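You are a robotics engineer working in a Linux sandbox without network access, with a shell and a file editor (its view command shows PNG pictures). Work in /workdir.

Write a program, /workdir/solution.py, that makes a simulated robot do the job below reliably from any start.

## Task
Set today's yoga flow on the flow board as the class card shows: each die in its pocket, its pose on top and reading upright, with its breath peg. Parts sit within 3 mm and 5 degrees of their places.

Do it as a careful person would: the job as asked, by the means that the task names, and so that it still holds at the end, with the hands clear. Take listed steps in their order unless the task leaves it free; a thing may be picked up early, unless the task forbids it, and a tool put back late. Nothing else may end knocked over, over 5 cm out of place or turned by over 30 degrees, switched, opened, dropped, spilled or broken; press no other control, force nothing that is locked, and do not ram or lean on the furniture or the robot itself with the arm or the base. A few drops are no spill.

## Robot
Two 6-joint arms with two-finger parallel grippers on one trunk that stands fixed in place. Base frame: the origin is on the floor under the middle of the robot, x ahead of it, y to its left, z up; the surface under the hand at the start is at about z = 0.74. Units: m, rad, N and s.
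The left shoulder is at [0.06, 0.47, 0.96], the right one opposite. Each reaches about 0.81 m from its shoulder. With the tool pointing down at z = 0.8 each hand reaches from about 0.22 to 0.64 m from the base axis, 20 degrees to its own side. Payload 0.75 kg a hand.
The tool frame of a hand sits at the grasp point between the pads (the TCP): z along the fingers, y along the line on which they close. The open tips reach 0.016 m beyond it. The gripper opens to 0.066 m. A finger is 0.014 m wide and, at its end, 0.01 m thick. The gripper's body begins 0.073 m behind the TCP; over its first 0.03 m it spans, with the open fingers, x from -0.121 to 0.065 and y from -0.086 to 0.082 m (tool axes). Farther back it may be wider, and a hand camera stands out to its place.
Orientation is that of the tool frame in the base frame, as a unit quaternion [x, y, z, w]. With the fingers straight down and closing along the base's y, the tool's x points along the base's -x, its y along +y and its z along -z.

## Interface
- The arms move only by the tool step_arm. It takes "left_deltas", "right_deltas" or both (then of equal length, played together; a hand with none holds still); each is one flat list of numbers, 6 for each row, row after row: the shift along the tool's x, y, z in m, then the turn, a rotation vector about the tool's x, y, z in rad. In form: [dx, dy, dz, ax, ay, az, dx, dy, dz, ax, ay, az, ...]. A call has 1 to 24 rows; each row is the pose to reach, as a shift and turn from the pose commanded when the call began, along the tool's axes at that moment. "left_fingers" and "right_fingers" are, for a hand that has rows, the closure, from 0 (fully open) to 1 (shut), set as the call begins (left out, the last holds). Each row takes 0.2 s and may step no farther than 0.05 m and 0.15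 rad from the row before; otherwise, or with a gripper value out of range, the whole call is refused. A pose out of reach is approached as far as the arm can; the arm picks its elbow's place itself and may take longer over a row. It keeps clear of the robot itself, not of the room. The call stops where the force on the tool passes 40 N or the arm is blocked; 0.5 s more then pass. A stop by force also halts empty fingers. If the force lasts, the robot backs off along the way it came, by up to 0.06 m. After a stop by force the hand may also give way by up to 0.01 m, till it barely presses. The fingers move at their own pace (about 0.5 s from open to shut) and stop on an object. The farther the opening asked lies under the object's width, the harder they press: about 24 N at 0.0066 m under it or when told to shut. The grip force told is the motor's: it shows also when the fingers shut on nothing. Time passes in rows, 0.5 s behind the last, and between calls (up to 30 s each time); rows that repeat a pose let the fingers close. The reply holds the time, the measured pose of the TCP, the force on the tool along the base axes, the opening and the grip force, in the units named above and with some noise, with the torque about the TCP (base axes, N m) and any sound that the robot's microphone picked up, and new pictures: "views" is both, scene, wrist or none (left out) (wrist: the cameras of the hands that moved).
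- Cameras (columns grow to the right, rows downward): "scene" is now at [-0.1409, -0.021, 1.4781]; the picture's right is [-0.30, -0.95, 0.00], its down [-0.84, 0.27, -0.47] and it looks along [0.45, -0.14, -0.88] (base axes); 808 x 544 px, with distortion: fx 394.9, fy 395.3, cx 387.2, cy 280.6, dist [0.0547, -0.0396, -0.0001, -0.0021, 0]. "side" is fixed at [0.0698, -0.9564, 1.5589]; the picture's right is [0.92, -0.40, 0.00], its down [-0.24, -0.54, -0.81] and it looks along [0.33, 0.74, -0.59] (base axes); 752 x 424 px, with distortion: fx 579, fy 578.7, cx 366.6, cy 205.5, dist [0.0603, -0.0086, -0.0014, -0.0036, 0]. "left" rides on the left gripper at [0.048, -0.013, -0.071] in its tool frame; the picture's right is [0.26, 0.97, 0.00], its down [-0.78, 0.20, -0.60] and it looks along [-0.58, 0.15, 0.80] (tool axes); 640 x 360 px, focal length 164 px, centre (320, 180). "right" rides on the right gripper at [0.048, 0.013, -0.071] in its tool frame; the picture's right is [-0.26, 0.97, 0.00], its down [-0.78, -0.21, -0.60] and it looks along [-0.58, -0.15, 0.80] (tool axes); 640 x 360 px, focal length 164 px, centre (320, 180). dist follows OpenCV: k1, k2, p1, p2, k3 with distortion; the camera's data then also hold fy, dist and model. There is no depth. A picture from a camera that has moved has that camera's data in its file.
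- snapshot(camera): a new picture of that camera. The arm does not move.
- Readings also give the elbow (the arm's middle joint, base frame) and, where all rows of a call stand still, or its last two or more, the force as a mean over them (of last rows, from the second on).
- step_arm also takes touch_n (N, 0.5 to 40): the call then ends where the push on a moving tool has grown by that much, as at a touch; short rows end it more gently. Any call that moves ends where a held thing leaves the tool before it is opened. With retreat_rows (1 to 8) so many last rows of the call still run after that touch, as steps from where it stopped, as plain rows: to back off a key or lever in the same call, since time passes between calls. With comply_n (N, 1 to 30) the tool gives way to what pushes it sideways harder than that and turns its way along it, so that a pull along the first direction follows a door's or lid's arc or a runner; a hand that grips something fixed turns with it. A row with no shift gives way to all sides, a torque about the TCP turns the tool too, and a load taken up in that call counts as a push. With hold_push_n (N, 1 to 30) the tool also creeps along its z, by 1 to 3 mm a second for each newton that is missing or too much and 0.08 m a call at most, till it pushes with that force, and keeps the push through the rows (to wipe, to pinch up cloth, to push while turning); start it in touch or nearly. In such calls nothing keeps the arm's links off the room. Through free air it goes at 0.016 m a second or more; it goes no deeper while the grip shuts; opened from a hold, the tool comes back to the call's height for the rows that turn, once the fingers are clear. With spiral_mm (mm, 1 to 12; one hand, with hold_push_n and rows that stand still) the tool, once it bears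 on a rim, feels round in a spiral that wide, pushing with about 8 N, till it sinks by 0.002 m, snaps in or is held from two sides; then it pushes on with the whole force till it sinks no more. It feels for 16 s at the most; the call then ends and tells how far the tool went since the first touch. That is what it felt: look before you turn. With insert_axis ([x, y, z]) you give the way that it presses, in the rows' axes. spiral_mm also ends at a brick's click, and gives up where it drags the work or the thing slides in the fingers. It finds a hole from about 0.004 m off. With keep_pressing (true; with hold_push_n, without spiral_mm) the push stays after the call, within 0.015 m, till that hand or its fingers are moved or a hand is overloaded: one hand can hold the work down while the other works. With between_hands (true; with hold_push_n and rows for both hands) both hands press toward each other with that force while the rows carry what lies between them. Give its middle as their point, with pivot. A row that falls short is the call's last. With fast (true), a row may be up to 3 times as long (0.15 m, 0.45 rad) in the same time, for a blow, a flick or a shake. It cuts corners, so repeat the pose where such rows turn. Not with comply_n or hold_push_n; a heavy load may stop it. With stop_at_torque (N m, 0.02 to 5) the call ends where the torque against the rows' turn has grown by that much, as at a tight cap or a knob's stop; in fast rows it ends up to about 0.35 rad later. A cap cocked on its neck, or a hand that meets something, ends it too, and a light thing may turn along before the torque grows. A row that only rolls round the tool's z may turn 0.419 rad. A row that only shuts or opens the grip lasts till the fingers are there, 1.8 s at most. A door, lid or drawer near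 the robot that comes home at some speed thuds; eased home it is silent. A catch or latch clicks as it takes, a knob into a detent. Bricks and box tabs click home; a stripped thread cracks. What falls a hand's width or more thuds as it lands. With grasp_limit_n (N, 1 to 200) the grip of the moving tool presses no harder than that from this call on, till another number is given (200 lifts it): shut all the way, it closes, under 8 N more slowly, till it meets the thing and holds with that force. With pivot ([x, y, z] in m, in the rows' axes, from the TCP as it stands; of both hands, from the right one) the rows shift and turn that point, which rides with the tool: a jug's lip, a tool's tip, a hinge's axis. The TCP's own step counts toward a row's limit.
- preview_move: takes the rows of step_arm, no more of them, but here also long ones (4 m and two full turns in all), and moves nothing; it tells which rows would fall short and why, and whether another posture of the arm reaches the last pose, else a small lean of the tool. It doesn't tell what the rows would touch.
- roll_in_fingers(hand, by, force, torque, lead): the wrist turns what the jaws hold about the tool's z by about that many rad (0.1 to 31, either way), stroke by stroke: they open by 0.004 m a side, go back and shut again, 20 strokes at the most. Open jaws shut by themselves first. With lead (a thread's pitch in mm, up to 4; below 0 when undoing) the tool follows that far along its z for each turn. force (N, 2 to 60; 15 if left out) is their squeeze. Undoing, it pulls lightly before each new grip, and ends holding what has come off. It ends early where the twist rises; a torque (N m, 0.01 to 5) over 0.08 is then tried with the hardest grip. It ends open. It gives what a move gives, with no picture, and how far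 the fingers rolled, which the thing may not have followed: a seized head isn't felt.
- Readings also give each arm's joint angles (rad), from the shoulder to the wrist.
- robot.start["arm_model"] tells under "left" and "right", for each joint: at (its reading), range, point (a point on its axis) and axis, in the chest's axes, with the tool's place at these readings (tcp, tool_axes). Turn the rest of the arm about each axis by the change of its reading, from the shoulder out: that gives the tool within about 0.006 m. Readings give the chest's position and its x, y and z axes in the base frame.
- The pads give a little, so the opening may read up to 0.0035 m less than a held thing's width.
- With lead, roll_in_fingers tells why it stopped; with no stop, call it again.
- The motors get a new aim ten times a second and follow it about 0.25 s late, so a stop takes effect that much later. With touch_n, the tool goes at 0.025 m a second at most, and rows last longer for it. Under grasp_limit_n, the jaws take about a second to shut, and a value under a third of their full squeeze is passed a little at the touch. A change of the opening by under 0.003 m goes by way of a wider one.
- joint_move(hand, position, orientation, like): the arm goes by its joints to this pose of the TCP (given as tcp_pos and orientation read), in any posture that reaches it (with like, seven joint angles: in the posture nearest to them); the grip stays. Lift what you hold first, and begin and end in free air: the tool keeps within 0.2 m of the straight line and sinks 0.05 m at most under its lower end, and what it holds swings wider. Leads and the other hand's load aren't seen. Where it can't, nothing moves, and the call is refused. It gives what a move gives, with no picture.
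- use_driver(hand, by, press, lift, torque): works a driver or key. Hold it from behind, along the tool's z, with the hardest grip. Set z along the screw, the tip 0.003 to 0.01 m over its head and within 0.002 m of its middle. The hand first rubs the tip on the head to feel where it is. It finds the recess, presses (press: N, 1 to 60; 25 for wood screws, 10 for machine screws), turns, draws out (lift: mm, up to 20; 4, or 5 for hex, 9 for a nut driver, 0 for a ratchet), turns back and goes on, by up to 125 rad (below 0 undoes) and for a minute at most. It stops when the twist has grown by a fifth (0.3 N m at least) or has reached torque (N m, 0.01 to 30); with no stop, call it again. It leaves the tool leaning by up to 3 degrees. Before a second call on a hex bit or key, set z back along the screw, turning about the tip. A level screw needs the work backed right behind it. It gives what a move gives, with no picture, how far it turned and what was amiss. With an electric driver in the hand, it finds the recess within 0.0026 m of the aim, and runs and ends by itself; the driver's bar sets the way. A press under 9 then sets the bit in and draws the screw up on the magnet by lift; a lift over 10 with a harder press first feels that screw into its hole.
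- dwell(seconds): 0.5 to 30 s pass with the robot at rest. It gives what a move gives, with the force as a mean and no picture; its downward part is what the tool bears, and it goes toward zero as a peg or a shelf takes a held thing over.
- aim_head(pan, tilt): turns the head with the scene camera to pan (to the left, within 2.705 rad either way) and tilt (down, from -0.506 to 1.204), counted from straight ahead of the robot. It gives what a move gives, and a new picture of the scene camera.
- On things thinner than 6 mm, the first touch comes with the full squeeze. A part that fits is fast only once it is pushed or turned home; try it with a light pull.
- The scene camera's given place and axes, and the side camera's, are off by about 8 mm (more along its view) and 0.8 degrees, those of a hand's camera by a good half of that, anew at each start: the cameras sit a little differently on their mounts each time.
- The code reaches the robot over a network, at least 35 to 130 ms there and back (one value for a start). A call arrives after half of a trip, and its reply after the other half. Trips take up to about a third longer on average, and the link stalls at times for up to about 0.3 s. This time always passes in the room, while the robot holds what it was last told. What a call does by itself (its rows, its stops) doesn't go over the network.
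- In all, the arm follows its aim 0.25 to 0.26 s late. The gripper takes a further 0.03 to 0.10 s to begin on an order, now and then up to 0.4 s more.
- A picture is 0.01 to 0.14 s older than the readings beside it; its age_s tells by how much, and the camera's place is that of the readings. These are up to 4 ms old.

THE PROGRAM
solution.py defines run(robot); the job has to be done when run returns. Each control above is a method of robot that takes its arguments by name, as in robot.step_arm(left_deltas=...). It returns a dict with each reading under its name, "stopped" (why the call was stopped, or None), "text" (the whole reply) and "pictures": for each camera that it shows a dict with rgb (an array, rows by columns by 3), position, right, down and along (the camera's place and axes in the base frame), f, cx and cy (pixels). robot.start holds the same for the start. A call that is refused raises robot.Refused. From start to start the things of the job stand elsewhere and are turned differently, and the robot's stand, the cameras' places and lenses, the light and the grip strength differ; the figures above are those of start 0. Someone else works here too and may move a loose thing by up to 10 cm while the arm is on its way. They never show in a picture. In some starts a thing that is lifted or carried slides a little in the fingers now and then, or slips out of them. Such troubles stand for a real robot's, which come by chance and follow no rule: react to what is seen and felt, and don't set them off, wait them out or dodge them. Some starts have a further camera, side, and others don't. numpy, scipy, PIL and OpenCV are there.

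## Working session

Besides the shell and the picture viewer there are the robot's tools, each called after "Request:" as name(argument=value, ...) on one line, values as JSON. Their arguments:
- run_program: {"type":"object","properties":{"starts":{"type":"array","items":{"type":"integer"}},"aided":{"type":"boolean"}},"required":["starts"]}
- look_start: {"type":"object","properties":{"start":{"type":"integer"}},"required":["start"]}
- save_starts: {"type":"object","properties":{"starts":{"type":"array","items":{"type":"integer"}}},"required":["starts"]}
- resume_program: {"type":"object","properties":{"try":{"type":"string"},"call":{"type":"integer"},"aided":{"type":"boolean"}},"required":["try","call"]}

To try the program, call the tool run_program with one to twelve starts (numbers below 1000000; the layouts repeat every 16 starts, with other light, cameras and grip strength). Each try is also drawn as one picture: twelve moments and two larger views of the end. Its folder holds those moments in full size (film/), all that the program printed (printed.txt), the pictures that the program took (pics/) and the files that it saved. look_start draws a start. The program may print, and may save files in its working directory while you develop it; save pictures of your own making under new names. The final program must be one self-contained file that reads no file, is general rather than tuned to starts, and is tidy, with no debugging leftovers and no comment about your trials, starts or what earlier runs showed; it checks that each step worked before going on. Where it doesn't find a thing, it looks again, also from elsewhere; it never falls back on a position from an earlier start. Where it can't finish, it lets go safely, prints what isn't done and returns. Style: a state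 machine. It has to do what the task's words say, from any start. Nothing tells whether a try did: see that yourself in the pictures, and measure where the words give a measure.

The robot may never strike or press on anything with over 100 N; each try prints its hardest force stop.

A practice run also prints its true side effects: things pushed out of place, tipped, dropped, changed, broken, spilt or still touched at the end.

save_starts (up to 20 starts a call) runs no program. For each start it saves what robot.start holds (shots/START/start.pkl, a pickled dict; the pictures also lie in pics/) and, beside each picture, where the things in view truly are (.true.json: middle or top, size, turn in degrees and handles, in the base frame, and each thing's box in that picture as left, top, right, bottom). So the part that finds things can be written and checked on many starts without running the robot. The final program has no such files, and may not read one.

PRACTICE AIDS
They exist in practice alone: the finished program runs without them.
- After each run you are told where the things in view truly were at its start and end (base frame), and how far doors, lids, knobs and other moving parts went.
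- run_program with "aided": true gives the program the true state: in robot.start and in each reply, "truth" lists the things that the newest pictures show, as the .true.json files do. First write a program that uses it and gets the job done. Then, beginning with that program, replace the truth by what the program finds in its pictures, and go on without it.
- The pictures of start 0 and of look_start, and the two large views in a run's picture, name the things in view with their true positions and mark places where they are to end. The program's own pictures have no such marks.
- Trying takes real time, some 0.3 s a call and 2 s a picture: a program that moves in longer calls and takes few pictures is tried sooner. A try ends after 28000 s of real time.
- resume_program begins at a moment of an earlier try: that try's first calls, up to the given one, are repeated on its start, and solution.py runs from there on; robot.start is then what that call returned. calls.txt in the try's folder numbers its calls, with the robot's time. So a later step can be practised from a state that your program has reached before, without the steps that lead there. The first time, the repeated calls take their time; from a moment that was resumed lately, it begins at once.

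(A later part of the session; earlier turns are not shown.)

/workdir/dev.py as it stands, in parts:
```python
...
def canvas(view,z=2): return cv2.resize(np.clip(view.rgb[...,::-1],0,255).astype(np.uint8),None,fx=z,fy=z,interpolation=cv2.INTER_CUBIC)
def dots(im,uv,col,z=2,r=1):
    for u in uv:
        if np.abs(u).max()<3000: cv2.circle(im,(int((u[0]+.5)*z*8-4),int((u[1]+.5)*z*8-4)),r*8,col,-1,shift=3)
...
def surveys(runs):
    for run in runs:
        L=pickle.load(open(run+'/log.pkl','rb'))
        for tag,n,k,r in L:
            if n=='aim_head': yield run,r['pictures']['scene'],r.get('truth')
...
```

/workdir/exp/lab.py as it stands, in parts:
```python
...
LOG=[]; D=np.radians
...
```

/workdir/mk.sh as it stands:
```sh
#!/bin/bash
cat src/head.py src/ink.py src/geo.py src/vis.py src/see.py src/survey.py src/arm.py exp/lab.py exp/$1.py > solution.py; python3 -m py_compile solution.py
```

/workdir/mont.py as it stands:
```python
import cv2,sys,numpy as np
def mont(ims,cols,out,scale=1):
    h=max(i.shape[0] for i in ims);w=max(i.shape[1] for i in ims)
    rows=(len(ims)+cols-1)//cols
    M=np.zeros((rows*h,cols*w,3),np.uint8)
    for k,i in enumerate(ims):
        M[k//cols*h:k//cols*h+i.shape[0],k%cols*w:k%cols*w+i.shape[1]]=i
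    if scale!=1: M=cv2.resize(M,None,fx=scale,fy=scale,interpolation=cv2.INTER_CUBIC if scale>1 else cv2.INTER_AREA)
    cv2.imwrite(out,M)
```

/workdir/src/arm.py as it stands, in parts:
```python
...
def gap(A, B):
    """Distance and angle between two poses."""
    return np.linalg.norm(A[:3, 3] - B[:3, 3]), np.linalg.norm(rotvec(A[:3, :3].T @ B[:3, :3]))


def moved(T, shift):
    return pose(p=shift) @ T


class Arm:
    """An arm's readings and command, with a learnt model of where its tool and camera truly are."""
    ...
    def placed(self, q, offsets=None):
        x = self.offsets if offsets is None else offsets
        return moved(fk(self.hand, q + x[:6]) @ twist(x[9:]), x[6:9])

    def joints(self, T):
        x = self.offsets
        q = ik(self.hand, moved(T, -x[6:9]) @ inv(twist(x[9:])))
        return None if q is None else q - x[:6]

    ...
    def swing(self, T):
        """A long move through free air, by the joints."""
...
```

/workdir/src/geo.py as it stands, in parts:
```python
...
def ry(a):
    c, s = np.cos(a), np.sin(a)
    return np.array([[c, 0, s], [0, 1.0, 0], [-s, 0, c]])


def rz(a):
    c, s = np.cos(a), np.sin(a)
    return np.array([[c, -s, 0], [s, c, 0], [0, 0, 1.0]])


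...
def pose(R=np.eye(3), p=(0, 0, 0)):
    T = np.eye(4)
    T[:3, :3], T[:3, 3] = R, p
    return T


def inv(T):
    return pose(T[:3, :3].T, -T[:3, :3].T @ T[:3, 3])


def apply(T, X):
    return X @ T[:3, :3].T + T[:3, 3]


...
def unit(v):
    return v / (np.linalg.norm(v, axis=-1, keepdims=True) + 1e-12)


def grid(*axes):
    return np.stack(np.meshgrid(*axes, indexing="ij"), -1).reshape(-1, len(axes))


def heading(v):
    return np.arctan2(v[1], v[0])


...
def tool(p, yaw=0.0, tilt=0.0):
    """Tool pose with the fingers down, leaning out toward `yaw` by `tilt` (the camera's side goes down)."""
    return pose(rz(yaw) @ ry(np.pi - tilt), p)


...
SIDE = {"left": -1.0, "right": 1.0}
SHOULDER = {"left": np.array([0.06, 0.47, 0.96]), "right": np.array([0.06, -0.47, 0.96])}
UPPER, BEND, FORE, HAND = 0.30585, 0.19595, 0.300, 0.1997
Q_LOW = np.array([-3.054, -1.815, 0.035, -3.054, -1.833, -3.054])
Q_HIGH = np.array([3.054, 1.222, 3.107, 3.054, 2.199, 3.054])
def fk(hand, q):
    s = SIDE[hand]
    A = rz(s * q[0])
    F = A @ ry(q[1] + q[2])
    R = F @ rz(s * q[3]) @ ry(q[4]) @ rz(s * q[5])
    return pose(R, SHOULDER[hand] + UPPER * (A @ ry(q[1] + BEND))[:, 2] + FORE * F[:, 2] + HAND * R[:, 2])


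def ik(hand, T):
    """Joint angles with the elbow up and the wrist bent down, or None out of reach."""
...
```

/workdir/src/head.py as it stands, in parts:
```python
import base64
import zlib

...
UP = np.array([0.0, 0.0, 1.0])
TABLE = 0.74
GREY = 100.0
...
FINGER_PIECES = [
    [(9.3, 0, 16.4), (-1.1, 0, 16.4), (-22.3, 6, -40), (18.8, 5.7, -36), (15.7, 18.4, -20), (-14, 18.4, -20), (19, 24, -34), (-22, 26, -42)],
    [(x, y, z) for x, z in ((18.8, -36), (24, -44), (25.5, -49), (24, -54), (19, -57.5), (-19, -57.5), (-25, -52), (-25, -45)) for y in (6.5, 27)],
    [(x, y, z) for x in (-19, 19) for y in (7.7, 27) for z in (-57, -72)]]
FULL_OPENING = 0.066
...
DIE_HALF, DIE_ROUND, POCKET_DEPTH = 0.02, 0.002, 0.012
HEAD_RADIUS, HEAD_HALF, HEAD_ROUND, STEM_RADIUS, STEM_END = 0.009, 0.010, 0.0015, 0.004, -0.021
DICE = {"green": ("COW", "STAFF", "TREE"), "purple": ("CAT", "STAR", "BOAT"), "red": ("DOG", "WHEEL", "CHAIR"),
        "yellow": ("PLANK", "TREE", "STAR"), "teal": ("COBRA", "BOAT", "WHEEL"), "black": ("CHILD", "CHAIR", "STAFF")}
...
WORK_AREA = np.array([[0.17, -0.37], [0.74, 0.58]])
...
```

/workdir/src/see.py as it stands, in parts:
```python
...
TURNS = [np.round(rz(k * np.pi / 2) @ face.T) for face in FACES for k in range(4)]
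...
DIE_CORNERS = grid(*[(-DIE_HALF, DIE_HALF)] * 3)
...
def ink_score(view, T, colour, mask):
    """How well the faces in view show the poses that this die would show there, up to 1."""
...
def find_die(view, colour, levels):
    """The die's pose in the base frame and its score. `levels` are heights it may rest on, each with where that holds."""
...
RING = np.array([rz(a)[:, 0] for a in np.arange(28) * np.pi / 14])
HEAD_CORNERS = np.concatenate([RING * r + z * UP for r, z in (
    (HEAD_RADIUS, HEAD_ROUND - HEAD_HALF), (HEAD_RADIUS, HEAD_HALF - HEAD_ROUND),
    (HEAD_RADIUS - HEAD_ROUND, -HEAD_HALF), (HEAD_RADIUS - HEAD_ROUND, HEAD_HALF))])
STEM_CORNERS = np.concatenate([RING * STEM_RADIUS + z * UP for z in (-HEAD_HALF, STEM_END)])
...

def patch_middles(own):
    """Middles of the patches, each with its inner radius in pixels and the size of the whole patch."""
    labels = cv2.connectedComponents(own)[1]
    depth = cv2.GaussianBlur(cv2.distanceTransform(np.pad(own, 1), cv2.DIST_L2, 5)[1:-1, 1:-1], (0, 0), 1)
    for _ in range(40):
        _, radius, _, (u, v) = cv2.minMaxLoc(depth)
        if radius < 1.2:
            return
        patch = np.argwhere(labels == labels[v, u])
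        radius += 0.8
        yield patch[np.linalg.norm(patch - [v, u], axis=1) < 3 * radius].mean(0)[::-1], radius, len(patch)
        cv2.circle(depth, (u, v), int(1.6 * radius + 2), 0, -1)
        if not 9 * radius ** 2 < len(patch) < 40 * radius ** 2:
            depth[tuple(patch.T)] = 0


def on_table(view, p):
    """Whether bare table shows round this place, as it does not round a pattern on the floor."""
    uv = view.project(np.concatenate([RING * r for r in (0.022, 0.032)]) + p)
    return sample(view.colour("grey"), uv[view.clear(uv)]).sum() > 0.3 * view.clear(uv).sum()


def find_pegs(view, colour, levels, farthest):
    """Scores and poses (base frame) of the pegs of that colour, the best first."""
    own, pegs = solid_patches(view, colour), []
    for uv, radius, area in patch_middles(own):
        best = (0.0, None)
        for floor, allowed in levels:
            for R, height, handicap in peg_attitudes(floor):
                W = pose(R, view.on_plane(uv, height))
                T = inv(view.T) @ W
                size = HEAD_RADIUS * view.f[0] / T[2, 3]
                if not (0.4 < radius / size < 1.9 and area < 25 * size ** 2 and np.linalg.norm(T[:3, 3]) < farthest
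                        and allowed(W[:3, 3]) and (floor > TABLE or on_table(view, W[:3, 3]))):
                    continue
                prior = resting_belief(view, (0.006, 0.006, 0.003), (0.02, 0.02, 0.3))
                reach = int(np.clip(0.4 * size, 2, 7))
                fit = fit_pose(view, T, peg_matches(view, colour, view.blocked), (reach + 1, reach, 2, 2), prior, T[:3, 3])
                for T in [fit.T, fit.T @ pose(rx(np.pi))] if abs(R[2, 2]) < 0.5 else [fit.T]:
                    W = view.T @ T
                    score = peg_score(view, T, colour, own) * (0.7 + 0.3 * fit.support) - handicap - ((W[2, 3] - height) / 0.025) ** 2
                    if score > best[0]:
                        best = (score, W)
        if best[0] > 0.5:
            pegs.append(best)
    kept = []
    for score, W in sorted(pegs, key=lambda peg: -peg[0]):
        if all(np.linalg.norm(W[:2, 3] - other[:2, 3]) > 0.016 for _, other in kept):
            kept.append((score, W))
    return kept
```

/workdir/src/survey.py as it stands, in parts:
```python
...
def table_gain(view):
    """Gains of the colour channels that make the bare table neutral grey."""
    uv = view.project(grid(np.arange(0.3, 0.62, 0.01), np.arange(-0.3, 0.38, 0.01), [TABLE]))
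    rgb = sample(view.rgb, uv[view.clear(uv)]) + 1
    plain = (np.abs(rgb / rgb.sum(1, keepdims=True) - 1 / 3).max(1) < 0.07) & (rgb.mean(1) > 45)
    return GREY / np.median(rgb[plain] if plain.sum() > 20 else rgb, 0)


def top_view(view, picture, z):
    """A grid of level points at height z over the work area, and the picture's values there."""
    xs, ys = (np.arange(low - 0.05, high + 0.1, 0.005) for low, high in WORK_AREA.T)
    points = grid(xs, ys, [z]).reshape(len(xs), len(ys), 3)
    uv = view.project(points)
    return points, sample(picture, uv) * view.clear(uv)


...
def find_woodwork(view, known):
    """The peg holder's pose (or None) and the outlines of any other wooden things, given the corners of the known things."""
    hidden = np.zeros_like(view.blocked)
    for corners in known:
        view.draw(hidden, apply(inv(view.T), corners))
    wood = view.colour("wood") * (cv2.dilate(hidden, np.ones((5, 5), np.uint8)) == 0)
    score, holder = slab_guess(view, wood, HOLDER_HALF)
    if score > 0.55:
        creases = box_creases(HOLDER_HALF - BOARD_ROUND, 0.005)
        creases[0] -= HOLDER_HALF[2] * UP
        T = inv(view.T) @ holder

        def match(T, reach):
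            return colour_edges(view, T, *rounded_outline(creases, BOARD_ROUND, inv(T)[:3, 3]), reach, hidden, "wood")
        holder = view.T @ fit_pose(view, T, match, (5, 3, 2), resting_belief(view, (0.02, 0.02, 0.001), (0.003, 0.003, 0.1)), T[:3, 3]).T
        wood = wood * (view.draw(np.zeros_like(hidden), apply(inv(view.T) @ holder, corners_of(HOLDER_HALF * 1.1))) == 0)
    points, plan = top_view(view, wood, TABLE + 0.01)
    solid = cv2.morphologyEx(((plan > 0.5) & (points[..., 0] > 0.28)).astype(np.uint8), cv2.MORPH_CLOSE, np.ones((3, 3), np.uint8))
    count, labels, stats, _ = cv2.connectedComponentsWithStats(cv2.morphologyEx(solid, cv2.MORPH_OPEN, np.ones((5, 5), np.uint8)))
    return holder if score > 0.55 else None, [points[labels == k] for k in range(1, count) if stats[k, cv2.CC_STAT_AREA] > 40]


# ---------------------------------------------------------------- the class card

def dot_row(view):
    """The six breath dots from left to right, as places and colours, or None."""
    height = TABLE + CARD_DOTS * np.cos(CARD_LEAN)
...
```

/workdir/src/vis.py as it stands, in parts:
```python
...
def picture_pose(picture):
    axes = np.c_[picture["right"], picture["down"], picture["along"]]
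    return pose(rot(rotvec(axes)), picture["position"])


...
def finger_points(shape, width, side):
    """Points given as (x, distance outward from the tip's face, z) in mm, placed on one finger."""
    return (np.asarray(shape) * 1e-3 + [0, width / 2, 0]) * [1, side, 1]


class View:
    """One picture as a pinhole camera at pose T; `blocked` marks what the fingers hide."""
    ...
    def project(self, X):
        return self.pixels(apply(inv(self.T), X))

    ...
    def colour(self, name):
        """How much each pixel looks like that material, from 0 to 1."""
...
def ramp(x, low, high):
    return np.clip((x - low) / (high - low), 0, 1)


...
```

View /workdir/v/a.png

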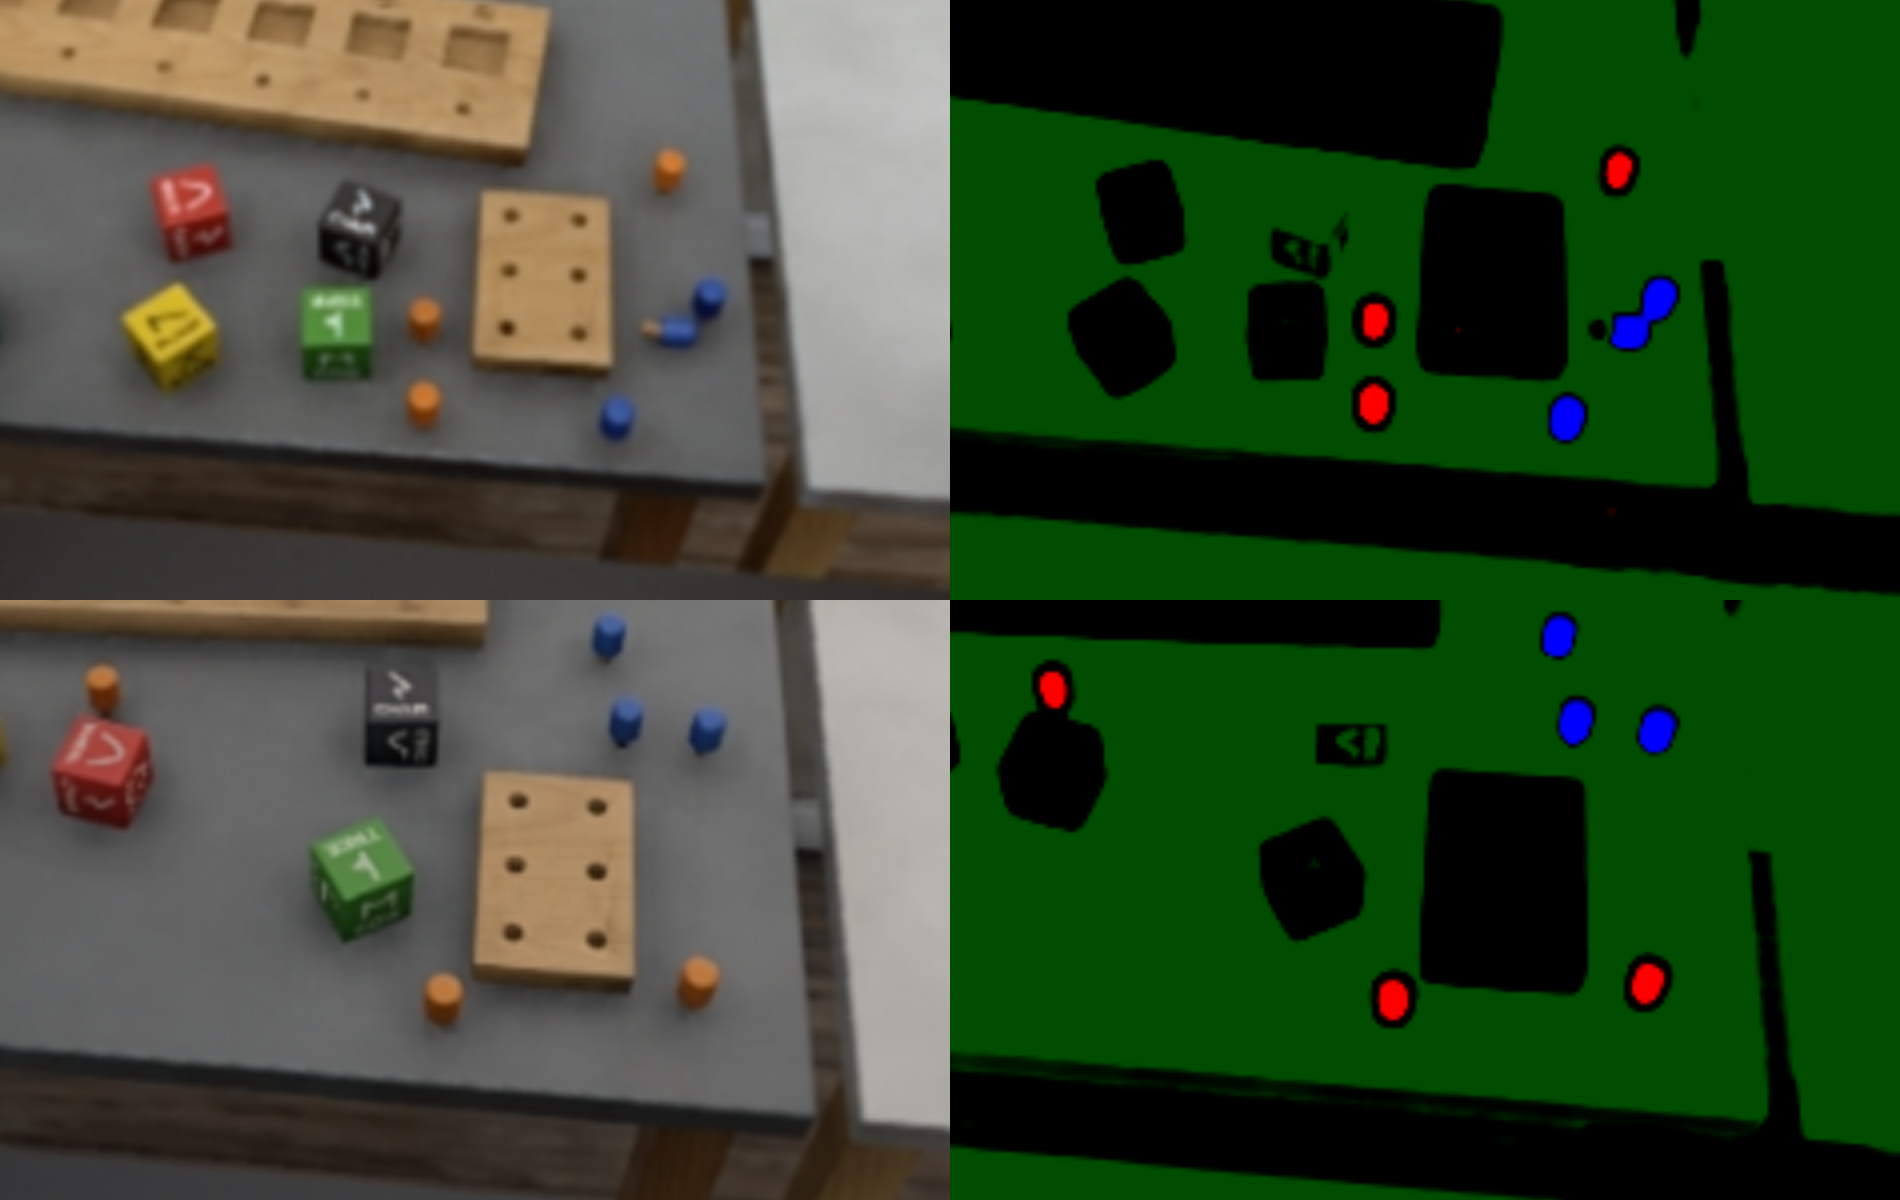

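```bash
cd /workdir; python3 - <<'E'
s=open('src/see.py').read()
i=s.index('def patch_middles'); j=s.index('def on_table')
s=s[:i]+'''def patch_middles(own):
    """Middles of the patches, each with its inner radius in pixels and the size of the whole patch."""
    _, labels, stats, _ = cv2.connectedComponentsWithStats(own)
    depth = cv2.GaussianBlur(cv2.distanceTransform(np.pad(own, 1), cv2.DIST_L2, 5)[1:-1, 1:-1], (0, 0), 1)
    for _ in range(40):
        _, radius, _, (u, v) = cv2.minMaxLoc(depth)
        if radius < 1.2:
            return
        radius, area, middle = radius + 0.8, stats[labels[v, u], cv2.CC_STAT_AREA], np.array([u, v])
        patch = np.argwhere(labels == labels[v, u])[:, ::-1]
        for _ in range(3):
            middle = patch[np.linalg.norm(patch - middle, axis=1) < 1.5 * radius].mean(0)
        yield middle, radius, area
        cv2.circle(depth, tuple(middle.round().astype(int).tolist()), int(1.7 * radius + 1), 0, -1)
        depth[v, u] = 0
        if area > 40 * radius ** 2 or radius > 45:
            depth[labels == labels[v, u]] = 0


'''+s[j:]
s=s.replace("if best[0] > 0.5:\n            pegs","if best[0] > 0.4:\n            pegs")
open('src/see.py','w').write(s)
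s=open('src/survey.py').read()
s=s.replace('''wood = view.colour("wood") * (cv2''','''wood = view.colour("wood") * (1 - view.colour("orange")) * (cv2''')
open('src/survey.py','w').write(s)
E
python3 t30.py | sed 's/np.float64//g; s/array//g' | grep -E "^  (b |holder)"; python3 t26.py | grep -E "BAD|false|^89"
python3 - <<'E'
from dev import *
ims=[]
for s in (9,):
    st=pickle.load(open(f'shots/{s}/start.pkl','rb'))
for s in range(16):
    st=pickle.load(open(f'shots/{s}/start.pkl','rb'))
    if 'side' in st['pictures'] and len(ims)<2:
        for c in ('scene','side'):
            p=st['pictures'][c]; v=View(p,picture_pose(p)); im=canvas(v,1); im=np.clip(im*1.6,0,255).astype(np.uint8)
            for x,z,col in ((.2,.78,(0,0,255)),(.18,.82,(0,255,0)),(.22,.74,(255,0,0))): dots(im,v.project(grid([x],np.arange(-.7,.7,.02),[z])),col,1)
            ims.append(cv2.resize(im,(808,int(808*im.shape[0]/im.shape[1]))))
ims=[cv2.copyMakeBorder(i,0,544-i.shape[0],0,0,0) for i in ims]
mont(ims,2,'v/a.png',1.1)
E
```

```text
  b 0.88 [-0.7 -0.8] 0; b 0.83 [-1.4 -0.1] 0; b 0.78 [-0.5 -0.1] 0; o 0.76 [-1.3 -0.1] 0; o 0.71 [-0.3  0.1] 0; o 0.71 [-0.5 -0.7] 0; 
  holder (([-0.1, -0.1]), (-0.2)) [(([ 350.,  420.]), ([ 495.,  650.]))] 3.9s
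  b 0.90 [-1.3  0.1] 0; b 0.80 [-1.4  0.4] 0; b 0.79 [-0.7 -0.2] 0; o 0.78 [-0.6 -1. ] 0; o 0.76 [-1.1  0.7] 0; o 0.71 [-1.1 -0.5] 0; 
  holder (([ 0.4, -0.1]), (-0.1)) [(([ 405.,  565.]), ([ 545.,  675.]))] 3.2s
  b 0.86 [-2.1 -1. ] 0; b 0.85 [-2.7 -1.1] 0; b 0.74 [-2.3  0.2] 0; o 0.63 [-1.7 -0.4] 0; o 0.61 [-1.3 -1. ] 0; o 0.58 [-1.9 -0.1] 0; 
  holder (([-0.2, -0.7]), (-0.7)) [(([ 405.,  520.]), ([ 545.,  675.]))] 3.2s
  b 0.78 [-0.  -0.6] 0; b 0.77 [-1.3  0.2] 0; b 0.76 [-0.8 -0.4] 0; o 0.60 [-0.9 -0.7] 0; o 0.57 [-0.7 -1.3] 0; o 0.56 [-0.8  0.2] 0; 
  holder (([ 0.9, -1.2]), (-0.1)) [(([ 400.,  560.]), ([ 545.,  675.]))] 3.8s
  b 0.97 [-0.9 -2.9] 0; b 0.77 [-0.9 -3. ] 0; b 0.72 [-2. -3.] 0; o 0.58 [-1.6 -2.9] 0; o 0.58 [-0.1 -1.8] 0; o 0.51 [-0.7 -6.5] 90; 
  holder (([ 3.2, -1.9]), (0.6)) [(([ 340.,  515.]), ([ 480.,  675.]))] 4.7s
  b 0.92 [-0.8 -1.3] 0; b 0.91 [-0.5 -1.5] 0; b 0.88 [ 0.5 -0.5] 0; o 0.71 [-0.5 -0.6] 0; o 0.71 [-0.2 -1.3] 0; o 0.59 [ 0.6 -6.4] 89; 
  holder (([ 1. , -1.9]), (-0.5)) [(([ 350.,  505.]), ([ 490.,  675.]))] 3.6s
  b 0.85 [-1.6  0.7] 0; b 0.74 [-1.6 -0.1] 0; b 0.54 [-1.2 -7.6] 89; o 0.75 [-1.   0.6] 0; o 0.66 [-1.6 -0.5] 0; o 0.64 [-1.2  0.4] 0; 
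  holder (([ 0. , -0.1]), (-0.3)) [(([ 400.,  555.]), ([ 540.,  675.]))] 4.3s
  b 0.83 [-3.   0.3] 0; b 0.76 [ 0.3 -0.4] 0; b 0.75 [-2.6  0.3] 0; o 0.78 [-2.1  0.3] 0; o 0.55 [ 0.2 -0. ] 0; o 0.55 [-2.4 -0.5] 0; 
  holder (([-0.7,  0.1]), (-0.1)) [(([ 365.,  410.]), ([ 505.,  635.]))] 3.5s
peg 17 orange d 0.17 s 0.98 err 4.7 tilt 0/0 -126.0 -110.0 BAD
peg 19 blue d 0.19 s 0.71 err 21.6 tilt 90/0 95.0 -165.0 BAD
peg 25 orange d 0.20 s 0.88 err 4.6 tilt 0/0 -143.0 134.0 BAD
89 [  79.5   89.2  101. ] [ 1.5  3.4] 0.19865622073411943
```

View /workdir/v/a.png

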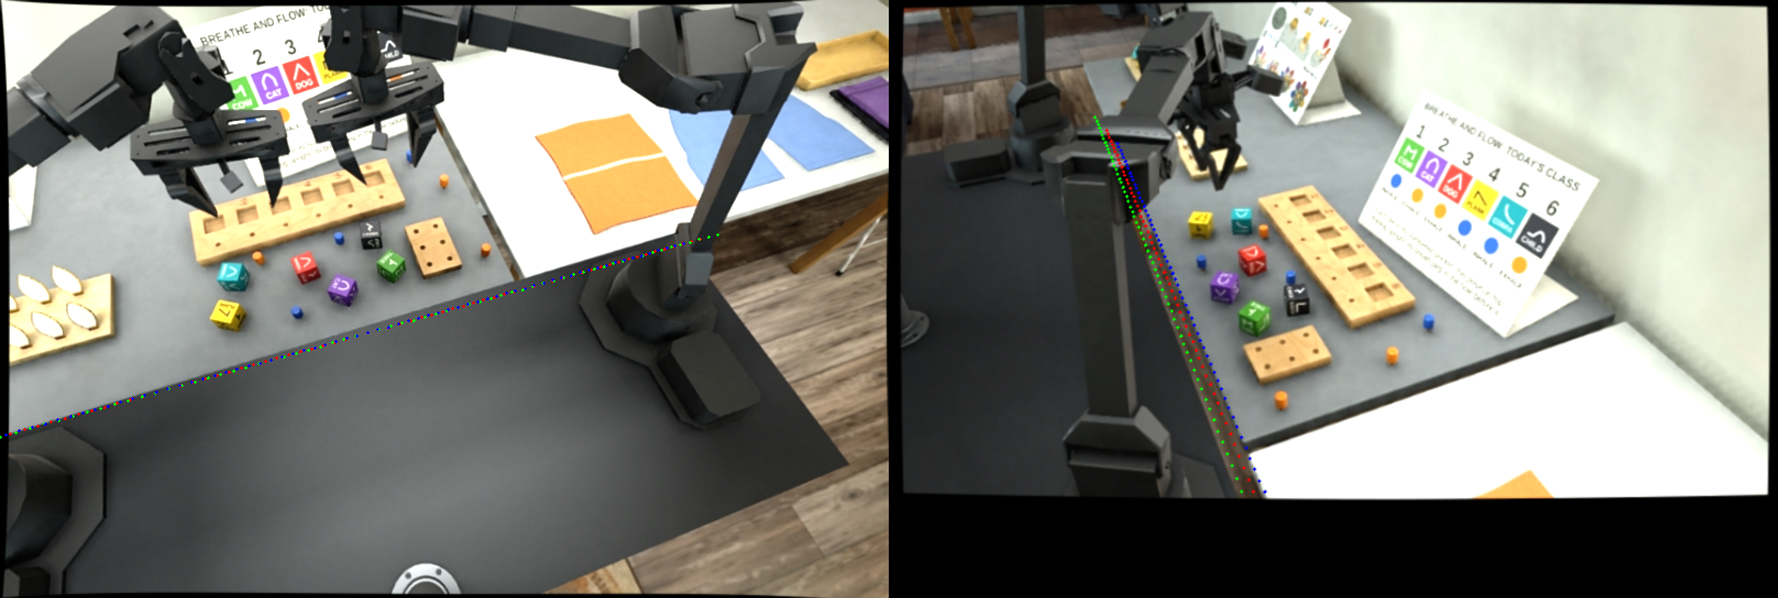

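```bash
cd /workdir; cat > t32.py <<'E'
from dev import *
inarea=lambda p:((p[...,:2]>WORK_AREA[0])&(p[...,:2]<WORK_AREA[1])).all(-1)
LV=[(TABLE,inarea)]
for run,p,truth in surveys(sorted(glob.glob('runs/008_*'))):
    v=View(p,picture_pose(p)); v=View(p,picture_pose(p),table_gain(v)); out=''
    for c in DICE:
        s,W=find_die(v,c,LV); t=[t for t in truth if t['name'].startswith(c+' pose')][0]
        Rr=rz(np.radians(t['yaw'])).T@W[:3,:3]; k=np.argmax([np.trace(T.T@Rr) for T in TURNS]); T=inv(v.T)@W
        sc=sorted(ink_score(v,T@pose(R),c,v.blocked) for R in TURNS)[::-1]; out+='%s %2d (%.2f %.2f) '%(c[:2],k,sc[0]-sc[1],sc[0]-sc[2])
    print(out)
def jac(h,q):
    T=fk(h,q); return np.array([(fk(h,q+1e-6*e)[:3,3]-T[:3,3])/1e-6 for e in np.eye(6)]).T
C=np.diag([.02,.0038,.0042,.0114,.0088,.05])
for p in ([.54,.14,.78],[.5,.3,.78],[.6,.05,.78]):
  for yaw,tilt in ((0,0),(0,15),(0,30),(0,55),(-40,30),(-40,55),(-90,20),(-90,-30),(90,-35),(140,-35)):
    q=ik('left',tool(p,np.radians(yaw),np.radians(tilt)))
    if q is None: continue
    J=jac('left',q); F=np.linalg.inv(J@C@J.T)@-UP*1e-3; r=unit((p-SHOULDER['left'])[:2]); print(p,yaw,tilt,'Fz/mm %.2f radial %.2f tang %.2f'%(F[2],F[:2]@r/-F[2],np.cross(r,F[:2])/-F[2]))
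E
python3 t32.py 2>/dev/null
```

```text
gr 14 (0.08 0.51) pu  0 (0.15 0.20) re 16 (0.00 0.41) ye  0 (0.21 0.45) te 14 (0.14 0.46) bl 11 (0.40 0.45) 
gr 14 (0.19 0.43) pu  0 (0.15 0.16) re 16 (0.00 0.41) ye  0 (0.19 0.34) te 14 (0.06 0.45) bl 11 (0.29 0.30) 
gr 14 (0.16 0.47) pu  0 (0.09 0.23) re 16 (0.00 0.35) ye  0 (0.22 0.41) te 22 (0.00 0.41) bl 11 (0.33 0.38) 
gr 14 (0.18 0.50) pu  0 (0.15 0.20) re 16 (0.03 0.42) ye  0 (0.36 0.51) te 14 (0.03 0.42) bl 11 (0.39 0.45) 
gr 14 (0.19 0.48) pu  0 (0.13 0.20) re 16 (0.00 0.42) ye  0 (0.25 0.44) te 14 (0.06 0.40) bl 11 (0.38 0.38) 
gr 14 (0.18 0.53) pu  0 (0.17 0.21) re 16 (0.00 0.39) ye  0 (0.32 0.52) te 14 (0.14 0.44) bl 11 (0.39 0.43) 
gr 14 (0.17 0.47) pu  0 (0.10 0.18) re 16 (0.00 0.35) ye  0 (0.13 0.40) te 22 (0.00 0.43) bl 11 (0.29 0.33) 
gr 14 (0.17 0.52) pu  0 (0.14 0.20) re  8 (0.00 0.32) ye  0 (0.09 0.41) te 22 (0.00 0.41) bl 11 (0.32 0.34) 
[0.54, 0.14, 0.78] 0 0 Fz/mm -1.04 radial 0.93 tang -0.00
[0.54, 0.14, 0.78] 0 15 Fz/mm -1.21 radial 1.00 tang 0.01
[0.54, 0.14, 0.78] 0 30 Fz/mm -1.37 radial 1.08 tang 0.02
[0.54, 0.14, 0.78] 0 55 Fz/mm -1.45 radial 1.28 tang 0.03
[0.54, 0.14, 0.78] -40 30 Fz/mm -1.54 radial 1.14 tang -0.00
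[0.54, 0.14, 0.78] -40 55 Fz/mm -1.87 radial 1.37 tang -0.00
[0.54, 0.14, 0.78] -90 20 Fz/mm -1.16 radial 0.99 tang -0.01
[0.54, 0.14, 0.78] 90 -35 Fz/mm -1.20 radial 1.03 tang -0.02
[0.54, 0.14, 0.78] 140 -35 Fz/mm -1.63 radial 1.18 tang -0.01
[0.5, 0.3, 0.78] 0 0 Fz/mm -1.60 radial 0.65 tang -0.00
[0.5, 0.3, 0.78] 0 15 Fz/mm -1.91 radial 0.75 tang 0.01
[0.5, 0.3, 0.78] 0 30 Fz/mm -2.23 radial 0.87 tang 0.02
[0.5, 0.3, 0.78] 0 55 Fz/mm -2.19 radial 0.99 tang 0.02
[0.5, 0.3, 0.78] -40 30 Fz/mm -2.26 radial 0.87 tang -0.02
[0.5, 0.3, 0.78] -40 55 Fz/mm -2.22 radial 1.00 tang -0.02
[0.5, 0.3, 0.78] -90 20 Fz/mm -1.67 radial 0.69 tang -0.02
[0.5, 0.3, 0.78] -90 -30 Fz/mm -1.31 radial 0.59 tang 0.02
[0.5, 0.3, 0.78] 90 -35 Fz/mm -1.60 radial 0.70 tang -0.03
[0.5, 0.3, 0.78] 140 -35 Fz/mm -2.37 radial 0.93 tang -0.02
[0.6, 0.05, 0.78] 0 55 Fz/mm -1.10 radial 1.69 tang 0.03
[0.6, 0.05, 0.78] -40 30 Fz/mm -1.14 radial 1.57 tang -0.00
[0.6, 0.05, 0.78] -40 55 Fz/mm -1.77 radial 1.92 tang 0.00
[0.6, 0.05, 0.78] 140 -35 Fz/mm -1.26 radial 1.61 tang -0.00
```

```bash
cd /workdir; cat > src/plan.py <<'E'


# ---------------------------------------------------------------- room for the hand

def box_points(low, high, spacing):
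    """Points on the faces of a box."""
    points = grid(*[np.linspace(a, b, int(np.ceil((b - a) / spacing)) + 1) for a, b in zip(low, high)])
    return points[(np.isclose(points, low) | np.isclose(points, high)).any(1)]


def filled(corners, spacing):
    """Points that fill the convex body with these corners."""
    t = np.linspace(0, 1, 16)[:, None, None, None]
    points = np.r_[corners, (t * corners + (1 - t) * corners[:, None]).reshape(-1, 3)]
    return points[np.unique(np.round(points / spacing), axis=0, return_index=True)[1]]


@functools.lru_cache(None)
def gripper_points(hand, opening):
    """Points on the gripper, in the tool frame."""
    y = SIDE[hand] * 0.013
    boxes = HAND_BOXES + [((0.036, y - 0.015, -0.092), (0.066, y + 0.015, -0.064))]
    return np.concatenate([box_points(np.subtract(low, 0.004), np.add(high, 0.004), 0.013) for low, high in boxes] + [
        filled(finger_points(piece, opening, side), spacing) for side in (-1, 1)
        for piece, spacing in zip(FINGER_PIECES, (0.005, 0.012, 0.012))])


class Terrain:
    """Height maps of what stands round about, grown by each of the margins. Loose parts also grow upward."""
    CELL, ORIGIN, SHAPE = 0.002, np.array([-0.1, -0.95]), (550, 950)

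    def __init__(self, fixed, loose):
        self.maps = []
        for margin in RISK_BY_MARGIN:
            heights = np.full(self.SHAPE, TABLE, np.float32)
            bodies = [(corners[:, 2].max(), corners) for corners in fixed]
            bodies += [(corners[:, 2].max() + margin, corners) for corners in loose]
            for top, corners in sorted(bodies, key=lambda body: body[0]):
                outline = ((corners[:, None, :2] + margin * RING[::2, :2] - self.ORIGIN) / self.CELL).reshape(-1, 2)
                cv2.fillConvexPoly(heights, cv2.convexHull(np.round(outline[:, ::-1] * 4).astype(np.int32)), float(top), shift=2)
            self.maps.append(heights)

    def headroom(self, points):
        """Least height of the points over each map."""
        i, j = np.clip(((points[:, :2] - self.ORIGIN) / self.CELL + 0.5).astype(int), 0, np.subtract(self.SHAPE, 1)).T
        return [(points[:, 2] - heights[i, j]).min() for heights in self.maps]

    def risk(self, points):
        return next((risk for risk, room in zip(RISK_BY_MARGIN.values(), self.headroom(points)) if room > -0.001), np.inf)


def strain(hand, q):
    """How awkward a posture is; without limit where the joints end or the hand's camera block would meet the forearm."""
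    if q is None or (q > Q_HIGH - 0.08).any() or (q < Q_LOW + 0.08).any() or q[2] < 0.38 or q[4] < 0.25 or abs(q[3]) > 2.0:
        return np.inf
    if q[4] > 1.3:
        forearm = (rz(-SIDE[hand] * q[5]) @ ry(-q[4]))[:, 2]
        if np.linalg.norm(np.cross(CAMERA_BLOCK + HAND * UP, forearm), axis=1)[CAMERA_BLOCK @ forearm < 0].min(initial=1) < 0.048:
            return np.inf
    return 0.05 * q[3] ** 2 + 0.01 * q[5] ** 2 + 0.4 * ramp(q[2], 0.8, 0.38) ** 2 + 0.2 * ramp(q[4], 0.6, 0.25)


def pose_cost(arm, G, opening, terrain):
    """The cost of bringing the tool straight down to G."""
    cost = strain(arm.hand, arm.joints(G))
    if cost < np.inf:
        cost = max(cost, strain(arm.hand, arm.joints(moved(G, HOVER * UP))))
    return cost + terrain.risk(apply(G, gripper_points(arm.hand, opening))) if cost < np.inf else cost


def joint_path(hand, stops):
    """Joint angles in even steps through the stops, each step short enough for one row."""
    path = [stops[0]]
    for a, b in zip(stops, stops[1:]):
        poses = [fk(hand, q) for q in np.linspace(a, b, 9)]
        distance, angle = 8 * np.max([gap(A, B) for A, B in zip(poses, poses[1:])], 0)
        path.extend(np.linspace(a, b, int(np.ceil(max(distance / 0.028, angle / 0.105))) + 1)[1:])
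    return path


def raised(arm, T, height):
    """Joint angles for the tool lifted to at least that height, and drawn toward the shoulder if it must be."""
    T = moved(T, max(0.0, height - T[2, 3]) * UP)
    inward = unit((SHOULDER[arm.hand] - T[:3, 3]) * [1, 1, 0])
    postures = (arm.joints(moved(T, k * 0.015 * inward)) for k in range(12))
    return next((q for q in postures if q is not None and q[2] > 0.33), None)


def route(arm, G, terrain, points):
    """The lowest way to G along which these points of the tool stay well above everything, or None."""
    def headroom(q):
        return terrain.headroom(apply(arm.placed(q), points))[0]

    goal = arm.joints(G)
    wanted = min(0.02, headroom(arm.q) - 0.003, headroom(goal) - 0.003)
    for height in (0.0, 0.84, 0.87, 0.9, 0.94, 1.0, 1.06):
        stops = [arm.q, raised(arm, arm.T, height), raised(arm, G, height), goal]
        if all(q is not None for q in stops):
            path = joint_path(arm.hand, stops)
            if all(headroom(q) >= wanted and headroom((q + before) / 2) >= wanted and q[4] > 0.1
                   for before, q in zip(path, path[1:])):
                return path[1:]
    return None


# ---------------------------------------------------------------- series of grasps

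class Kind:
    """What all dice or all pegs share. A hold is the attitude of a held part as seen from the hand's heading."""

    def __init__(self, corners, sink, holds, spins, tilt_costs):
        self.corners, self.sink, self.spins = corners, sink, spins
        self.holds, self.widths, self.slacks, self.grip_costs, self.rest_costs = (np.array(column) for column in zip(*holds))
        self.tilts, self.tilt_costs = np.radians(list(tilt_costs)), np.array(list(tilt_costs.values()))
        marks = np.eye(3) if len(spins) == 1 else UP
        attitudes = np.round([rz(yaw) @ hold @ marks for yaw in YAWS for hold in self.holds], 2).reshape(len(YAWS) * len(holds), -1)
        self.rests = np.unique(attitudes + 0.0, axis=0, return_inverse=True)[1].reshape(len(YAWS), -1)
        self.swings = [(h, t) + landing for h, hold in enumerate(self.holds) for t, tilt in enumerate(self.tilts)
                       for landing in self.landings(ry(tilt - np.pi) @ hold)]

    def opening(self, h):
        return min(self.widths[h] + 0.012, FULL_OPENING)

    def landings(self, R):
        """Holds and tilts in which a part with attitude R in the tool can be let go, and by what angle it then settles."""
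        for t, tilt in enumerate(self.tilts):
            cosines = ((self.holds * (ry(np.pi - tilt) @ R)).sum((1, 2)) - 1) / 2
            h = int(cosines.argmax())
            angle = np.arccos(min(cosines[h], 1))
            if angle < self.slacks[h]:
                yield h, t, angle

    def grasps(self, W):
        """Holds, tilts and tool poses with which a part at pose W can be gripped."""
        frames = [(h, W[:3, :3] @ spin @ hold.T) for spin in self.spins for h, hold in enumerate(self.holds)]
        upmost = max(frame[2, 2] for _, frame in frames)
        return [(h, t, pose(frame @ ry(np.pi - tilt), W[:3, 3]) @ pose(p=-GRIP))
                for h, frame in frames if frame[2, 2] > upmost - 0.01 for t, tilt in enumerate(self.tilts)]

    def resting(self, R, place):
        """The pose with attitude R in which the part touches the table at this place."""
        return pose(R, (place[0], place[1], TABLE - (self.corners @ R[2]).min()))


YAWS = np.arange(24) * np.pi / 12
DIE = Kind(DIE_CORNERS, POCKET_DEPTH,
           [(turn, 0.04, 0.55, 0.0, 0.0) for turn in TURNS] + [(rz(np.pi / 4) @ turn, 0.055, 0.2, 1.5, 0.0) for turn in TURNS],
           [np.eye(3)], {-30: 0.1, -15: 0.05, 0: 0.02, 15: 0.0, 30: 0.0, 45: 0.05, 55: 0.15})
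PEG = Kind(np.r_[HEAD_CORNERS, STEM_CORNERS], -STEM_END - HEAD_HALF,
           [(ry(k * np.pi / 2), 2 * HEAD_RADIUS, 0.16, 0.0, cost) for k, cost in enumerate((1.0, 0.0, 0.5, 0.0))],
           [rz(yaw) for yaw in YAWS], {-40: 0.3, -30: 0.2, 0: 0.15, 15: 0.05, 30: 0.0, 50: 0.2, 60: 0.3})


def settling_cost(angle):
    return 2.0 * angle ** 2


class Planner:
    """The cheapest series of grasps that brings a part to its goal, by way of free spots on the table where need be."""

    def __init__(self, arms, terrain, kind, goal, spots, shunned):
        self.arms, self.terrain, self.kind, self.goal, self.spots, self.shunned = arms, terrain, kind, goal, spots, shunned
        finish = np.full((len(arms), len(kind.holds), len(kind.tilts)), np.inf)
        for h, t, G in kind.grasps(goal):
            finish[:, h, t] = np.minimum(finish[:, h, t], [self.cost(arm, G, h) + kind.tilt_costs[t] for arm in arms])
        self.direct = self.by_swinging(finish, 0.01)
        self.held, self.parked = self.direct, None

    def cost(self, arm, G, h):
        cost = pose_cost(arm, G, self.kind.opening(h), self.terrain)
        for hand, failed in self.shunned if cost < np.inf else []:
            distance, angle = gap(G, failed)
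            cost += 0.7 * (hand == arm.hand and distance < 0.02 and angle < 0.4)
        return cost

    def by_swinging(self, ends, slack):
        """The cost to go of each hold and tilt, given that of letting go in each."""
        held = np.full_like(ends, np.inf)
        for h, t, h2, t2, angle in self.kind.swings:
            if angle < slack:
                held[:, h, t] = np.minimum(held[:, h, t], ends[:, h2, t2] + settling_cost(angle))
        return held

    def add_spots(self):
        """Lets the plan set the part down and take it anew. The axes are arm, spot, yaw, hold and tilt."""
        kind = self.kind
        if self.parked is not None or not len(self.spots):
            return
        reach = np.array([[[[self.cost(arm, tool(kind.resting(kind.holds[1], spot)[:3, 3], yaw, tilt) @ pose(p=-GRIP), 0)
                             for tilt in kind.tilts] for yaw in YAWS] for spot in self.spots] for arm in self.arms])
        reach = (reach + kind.tilt_costs)[:, :, :, None]
        for _ in range(3):
            taken = (reach + (self.held + kind.grip_costs[:, None])[:, None, None]).min((0, 4))
            best = np.stack([taken[:, kind.rests == k].min(1) for k in range(kind.rests.max() + 1)], 1)
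            self.parked = reach + (best[:, kind.rests] + REGRASP_COST + kind.rest_costs)[None, ..., None]
            self.held = np.minimum(self.direct, self.by_swinging(self.parked.min((1, 2)), np.inf))

    def pick(self, W):
        """The cost of the whole plan, and the arm, the tool pose and the hold of its first grasp."""
        def cheapest():
            options = [(self.held[a, h, t] + self.cost(arm, G, h) + self.kind.grip_costs[h] + self.kind.tilt_costs[t], arm, G, h)
                       for h, t, G in self.kind.grasps(W) for a, arm in enumerate(self.arms) if self.held[a, h, t] < np.inf]
            return min(options, key=lambda option: option[0], default=(np.inf, None, None, None))

        if cheapest()[0] > REGRASP_COST + 0.3:
            self.add_spots()
        return cheapest()

    def put(self, arm, H, h):
        """Where to bring the part that the arm holds at H: its pose there (None if nowhere), and whether that is its goal."""
        kind = self.kind
        options = [(self.cost(arm, W @ inv(H), h), W, True) for W in (self.goal @ pose(spin) for spin in kind.spins)]
        if min(cost for cost, _, _ in options) > REGRASP_COST + 0.3:
            self.add_spots()
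        for h2, t, angle in kind.landings(H[:3, :3]) if self.parked is not None else []:
            R = kind.holds[h2] if angle < 0.2 else ry(np.pi - kind.tilts[t]) @ H[:3, :3]
            costs = np.minimum(self.parked[self.arms.index(arm), :, :, h2, t], 50) + settling_cost(angle)
            for index in np.argsort(costs, None)[:40 if costs.min() < 50 else None]:
                s, k = np.unravel_index(index, costs.shape)
                W = kind.resting(rz(YAWS[k]) @ R, self.spots[s])
                options.append((costs[s, k] + 0.5 * self.cost(arm, W @ inv(H), h), W, False))
        cost, W, final = min(options, key=lambda option: option[0])
        return W if cost < np.inf else None, final
E
cat >> src/head.py <<'E'
HAND_BOXES = [((-0.036, -0.086, -0.115), (0.036, 0.086, -0.073)), ((-0.125, -0.024, -0.14), (-0.036, 0.024, -0.088)),
              ((-0.035, -0.035, -0.23), (0.035, 0.035, -0.115))]
CAMERA_BLOCK = np.array([(x, y, -0.14) for x in (-0.125, -0.095, -0.065) for y in (-0.024, 0, 0.024)])
ROBOT_PLATE = np.array([(x, y, 0.835) for x in (-0.1, 0.175) for y in (-0.75, 0.75)])
GRIP = np.array([0.004, 0, 0.0124])
HOVER = 0.05
RISK_BY_MARGIN = {0.012: 0.0, 0.008: 0.2, 0.005: 0.7, 0.002: 2.5}
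REGRASP_COST = 1.0
E
sed -i 's/^import zlib/import enum\nimport functools\nimport zlib/' src/head.py
cat >> src/survey.py <<'E'
E
python3 - <<'E'
s=open('/workdir/src/survey.py').read()
s=s.replace('''

# ---------------------------------------------------------------- the class card
''','''

def free_spots(view):
    """Places with plenty of bare table round them, the roomiest first."""
    level = view.rgb.mean(-1) / GREY
    points, plan = top_view(view, view.colour("grey") * ((level > 0.55) & (level < 1.5)), TABLE)
    room = cv2.distanceTransform(cv2.medianBlur((plan > 0.5).astype(np.uint8), 3), cv2.DIST_L2, 5) * 0.005
    room *= (points[..., 0] > 0.28) & (points[..., 0] < 0.5) & (points[..., 1] > -0.33) & (points[..., 1] < 0.42)
    spots = []
    while room.max() > 0.04 and len(spots) < 9:
        spots.append(points[np.unravel_index(room.argmax(), room.shape)])
        room *= np.linalg.norm(points - spots[-1], axis=-1) > 0.07
    return spots


# ---------------------------------------------------------------- the class card
''')
open('/workdir/src/survey.py','w').write(s)
E
cat > exp/e8.py <<'E'
def main(robot):
    LOG.append(('start','start',{},dict(robot.start)))
    for h in SIDE: Arm(robot,h).swing(tool([0.27,-SIDE[h]*0.55,1.06]))
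    robot.tag='survey'; robot.aim_head(pan=.1,tilt=.9)
E
./mk.sh e8; python3 -c "
import time;t=time.time()
from dev import *
print(time.time()-t,len(gripper_points('left',.05)),len(DIE.swings),len(PEG.swings),DIE.rests.max(),PEG.rests.max(),PEG.swings)"
```

```text
1.0132312774658203 1438 1152 44 143 25 [(0, 0, 0, 0, np.float64(0.0)), (0, 0, 3, 5, np.float64(0.0)), (0, 1, 0, 1, np.float64(0.0)), (0, 1, 3, 6, np.float64(0.0)), (0, 2, 0, 2, np.float64(0.0)), (0, 3, 0, 3, np.float64(0.0)), (0, 4, 0, 4, np.float64(0.0)), (0, 5, 1, 0, np.float64(0.0)), (0, 5, 0, 5, np.float64(0.0)), (0, 6, 1, 1, np.float64(0.0)), (0, 6, 0, 6, np.float64(0.0)), (1, 0, 1, 0, np.float64(0.0)), (1, 0, 0, 5, np.float64(0.0)), (1, 1, 1, 1, np.float64(0.0)), (1, 1, 0, 6, np.float64(0.0)), (1, 2, 1, 2, np.float64(0.0)), (1, 3, 1, 3, np.float64(0.0)), (1, 4, 1, 4, np.float64(0.0)), (1, 5, 2, 0, np.float64(0.0)), (1, 5, 1, 5, np.float64(0.0)), (1, 6, 2, 1, np.float64(0.0)), (1, 6, 1, 6, np.float64(0.0)), (2, 0, 2, 0, np.float64(0.0)), (2, 0, 1, 5, np.float64(0.0)), (2, 1, 2, 1, np.float64(0.0)), (2, 1, 1, 6, np.float64(0.0)), (2, 2, 2, 2, np.float64(0.0)), (2, 3, 2, 3, np.float64(0.0)), (2, 4, 2, 4, np.float64(0.0)), (2, 5, 3, 0, np.float64(0.0)), (2, 5, 2, 5, np.float64(0.0)), (2, 6, 3, 1, np.float64(0.0)), (2, 6, 2, 6, np.float64(0.0)), (3, 0, 3, 0, np.float64(0.0)), (3, 0, 2, 5, np.float64(0.0)), (3, 1, 3, 1, np.float64(0.0)), (3, 1, 2, 6, np.float64(0.0)), (3, 2, 3, 2, np.float64(0.0)), (3, 3, 3, 3, np.float64(0.0)), (3, 4, 3, 4, np.float64(0.0)), (3, 5, 0, 0, np.float64(0.0)), (3, 5, 3, 5, np.float64(0.0)), (3, 6, 0, 1, np.float64(0.0)), (3, 6, 3, 6, np.float64(0.0))]
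```

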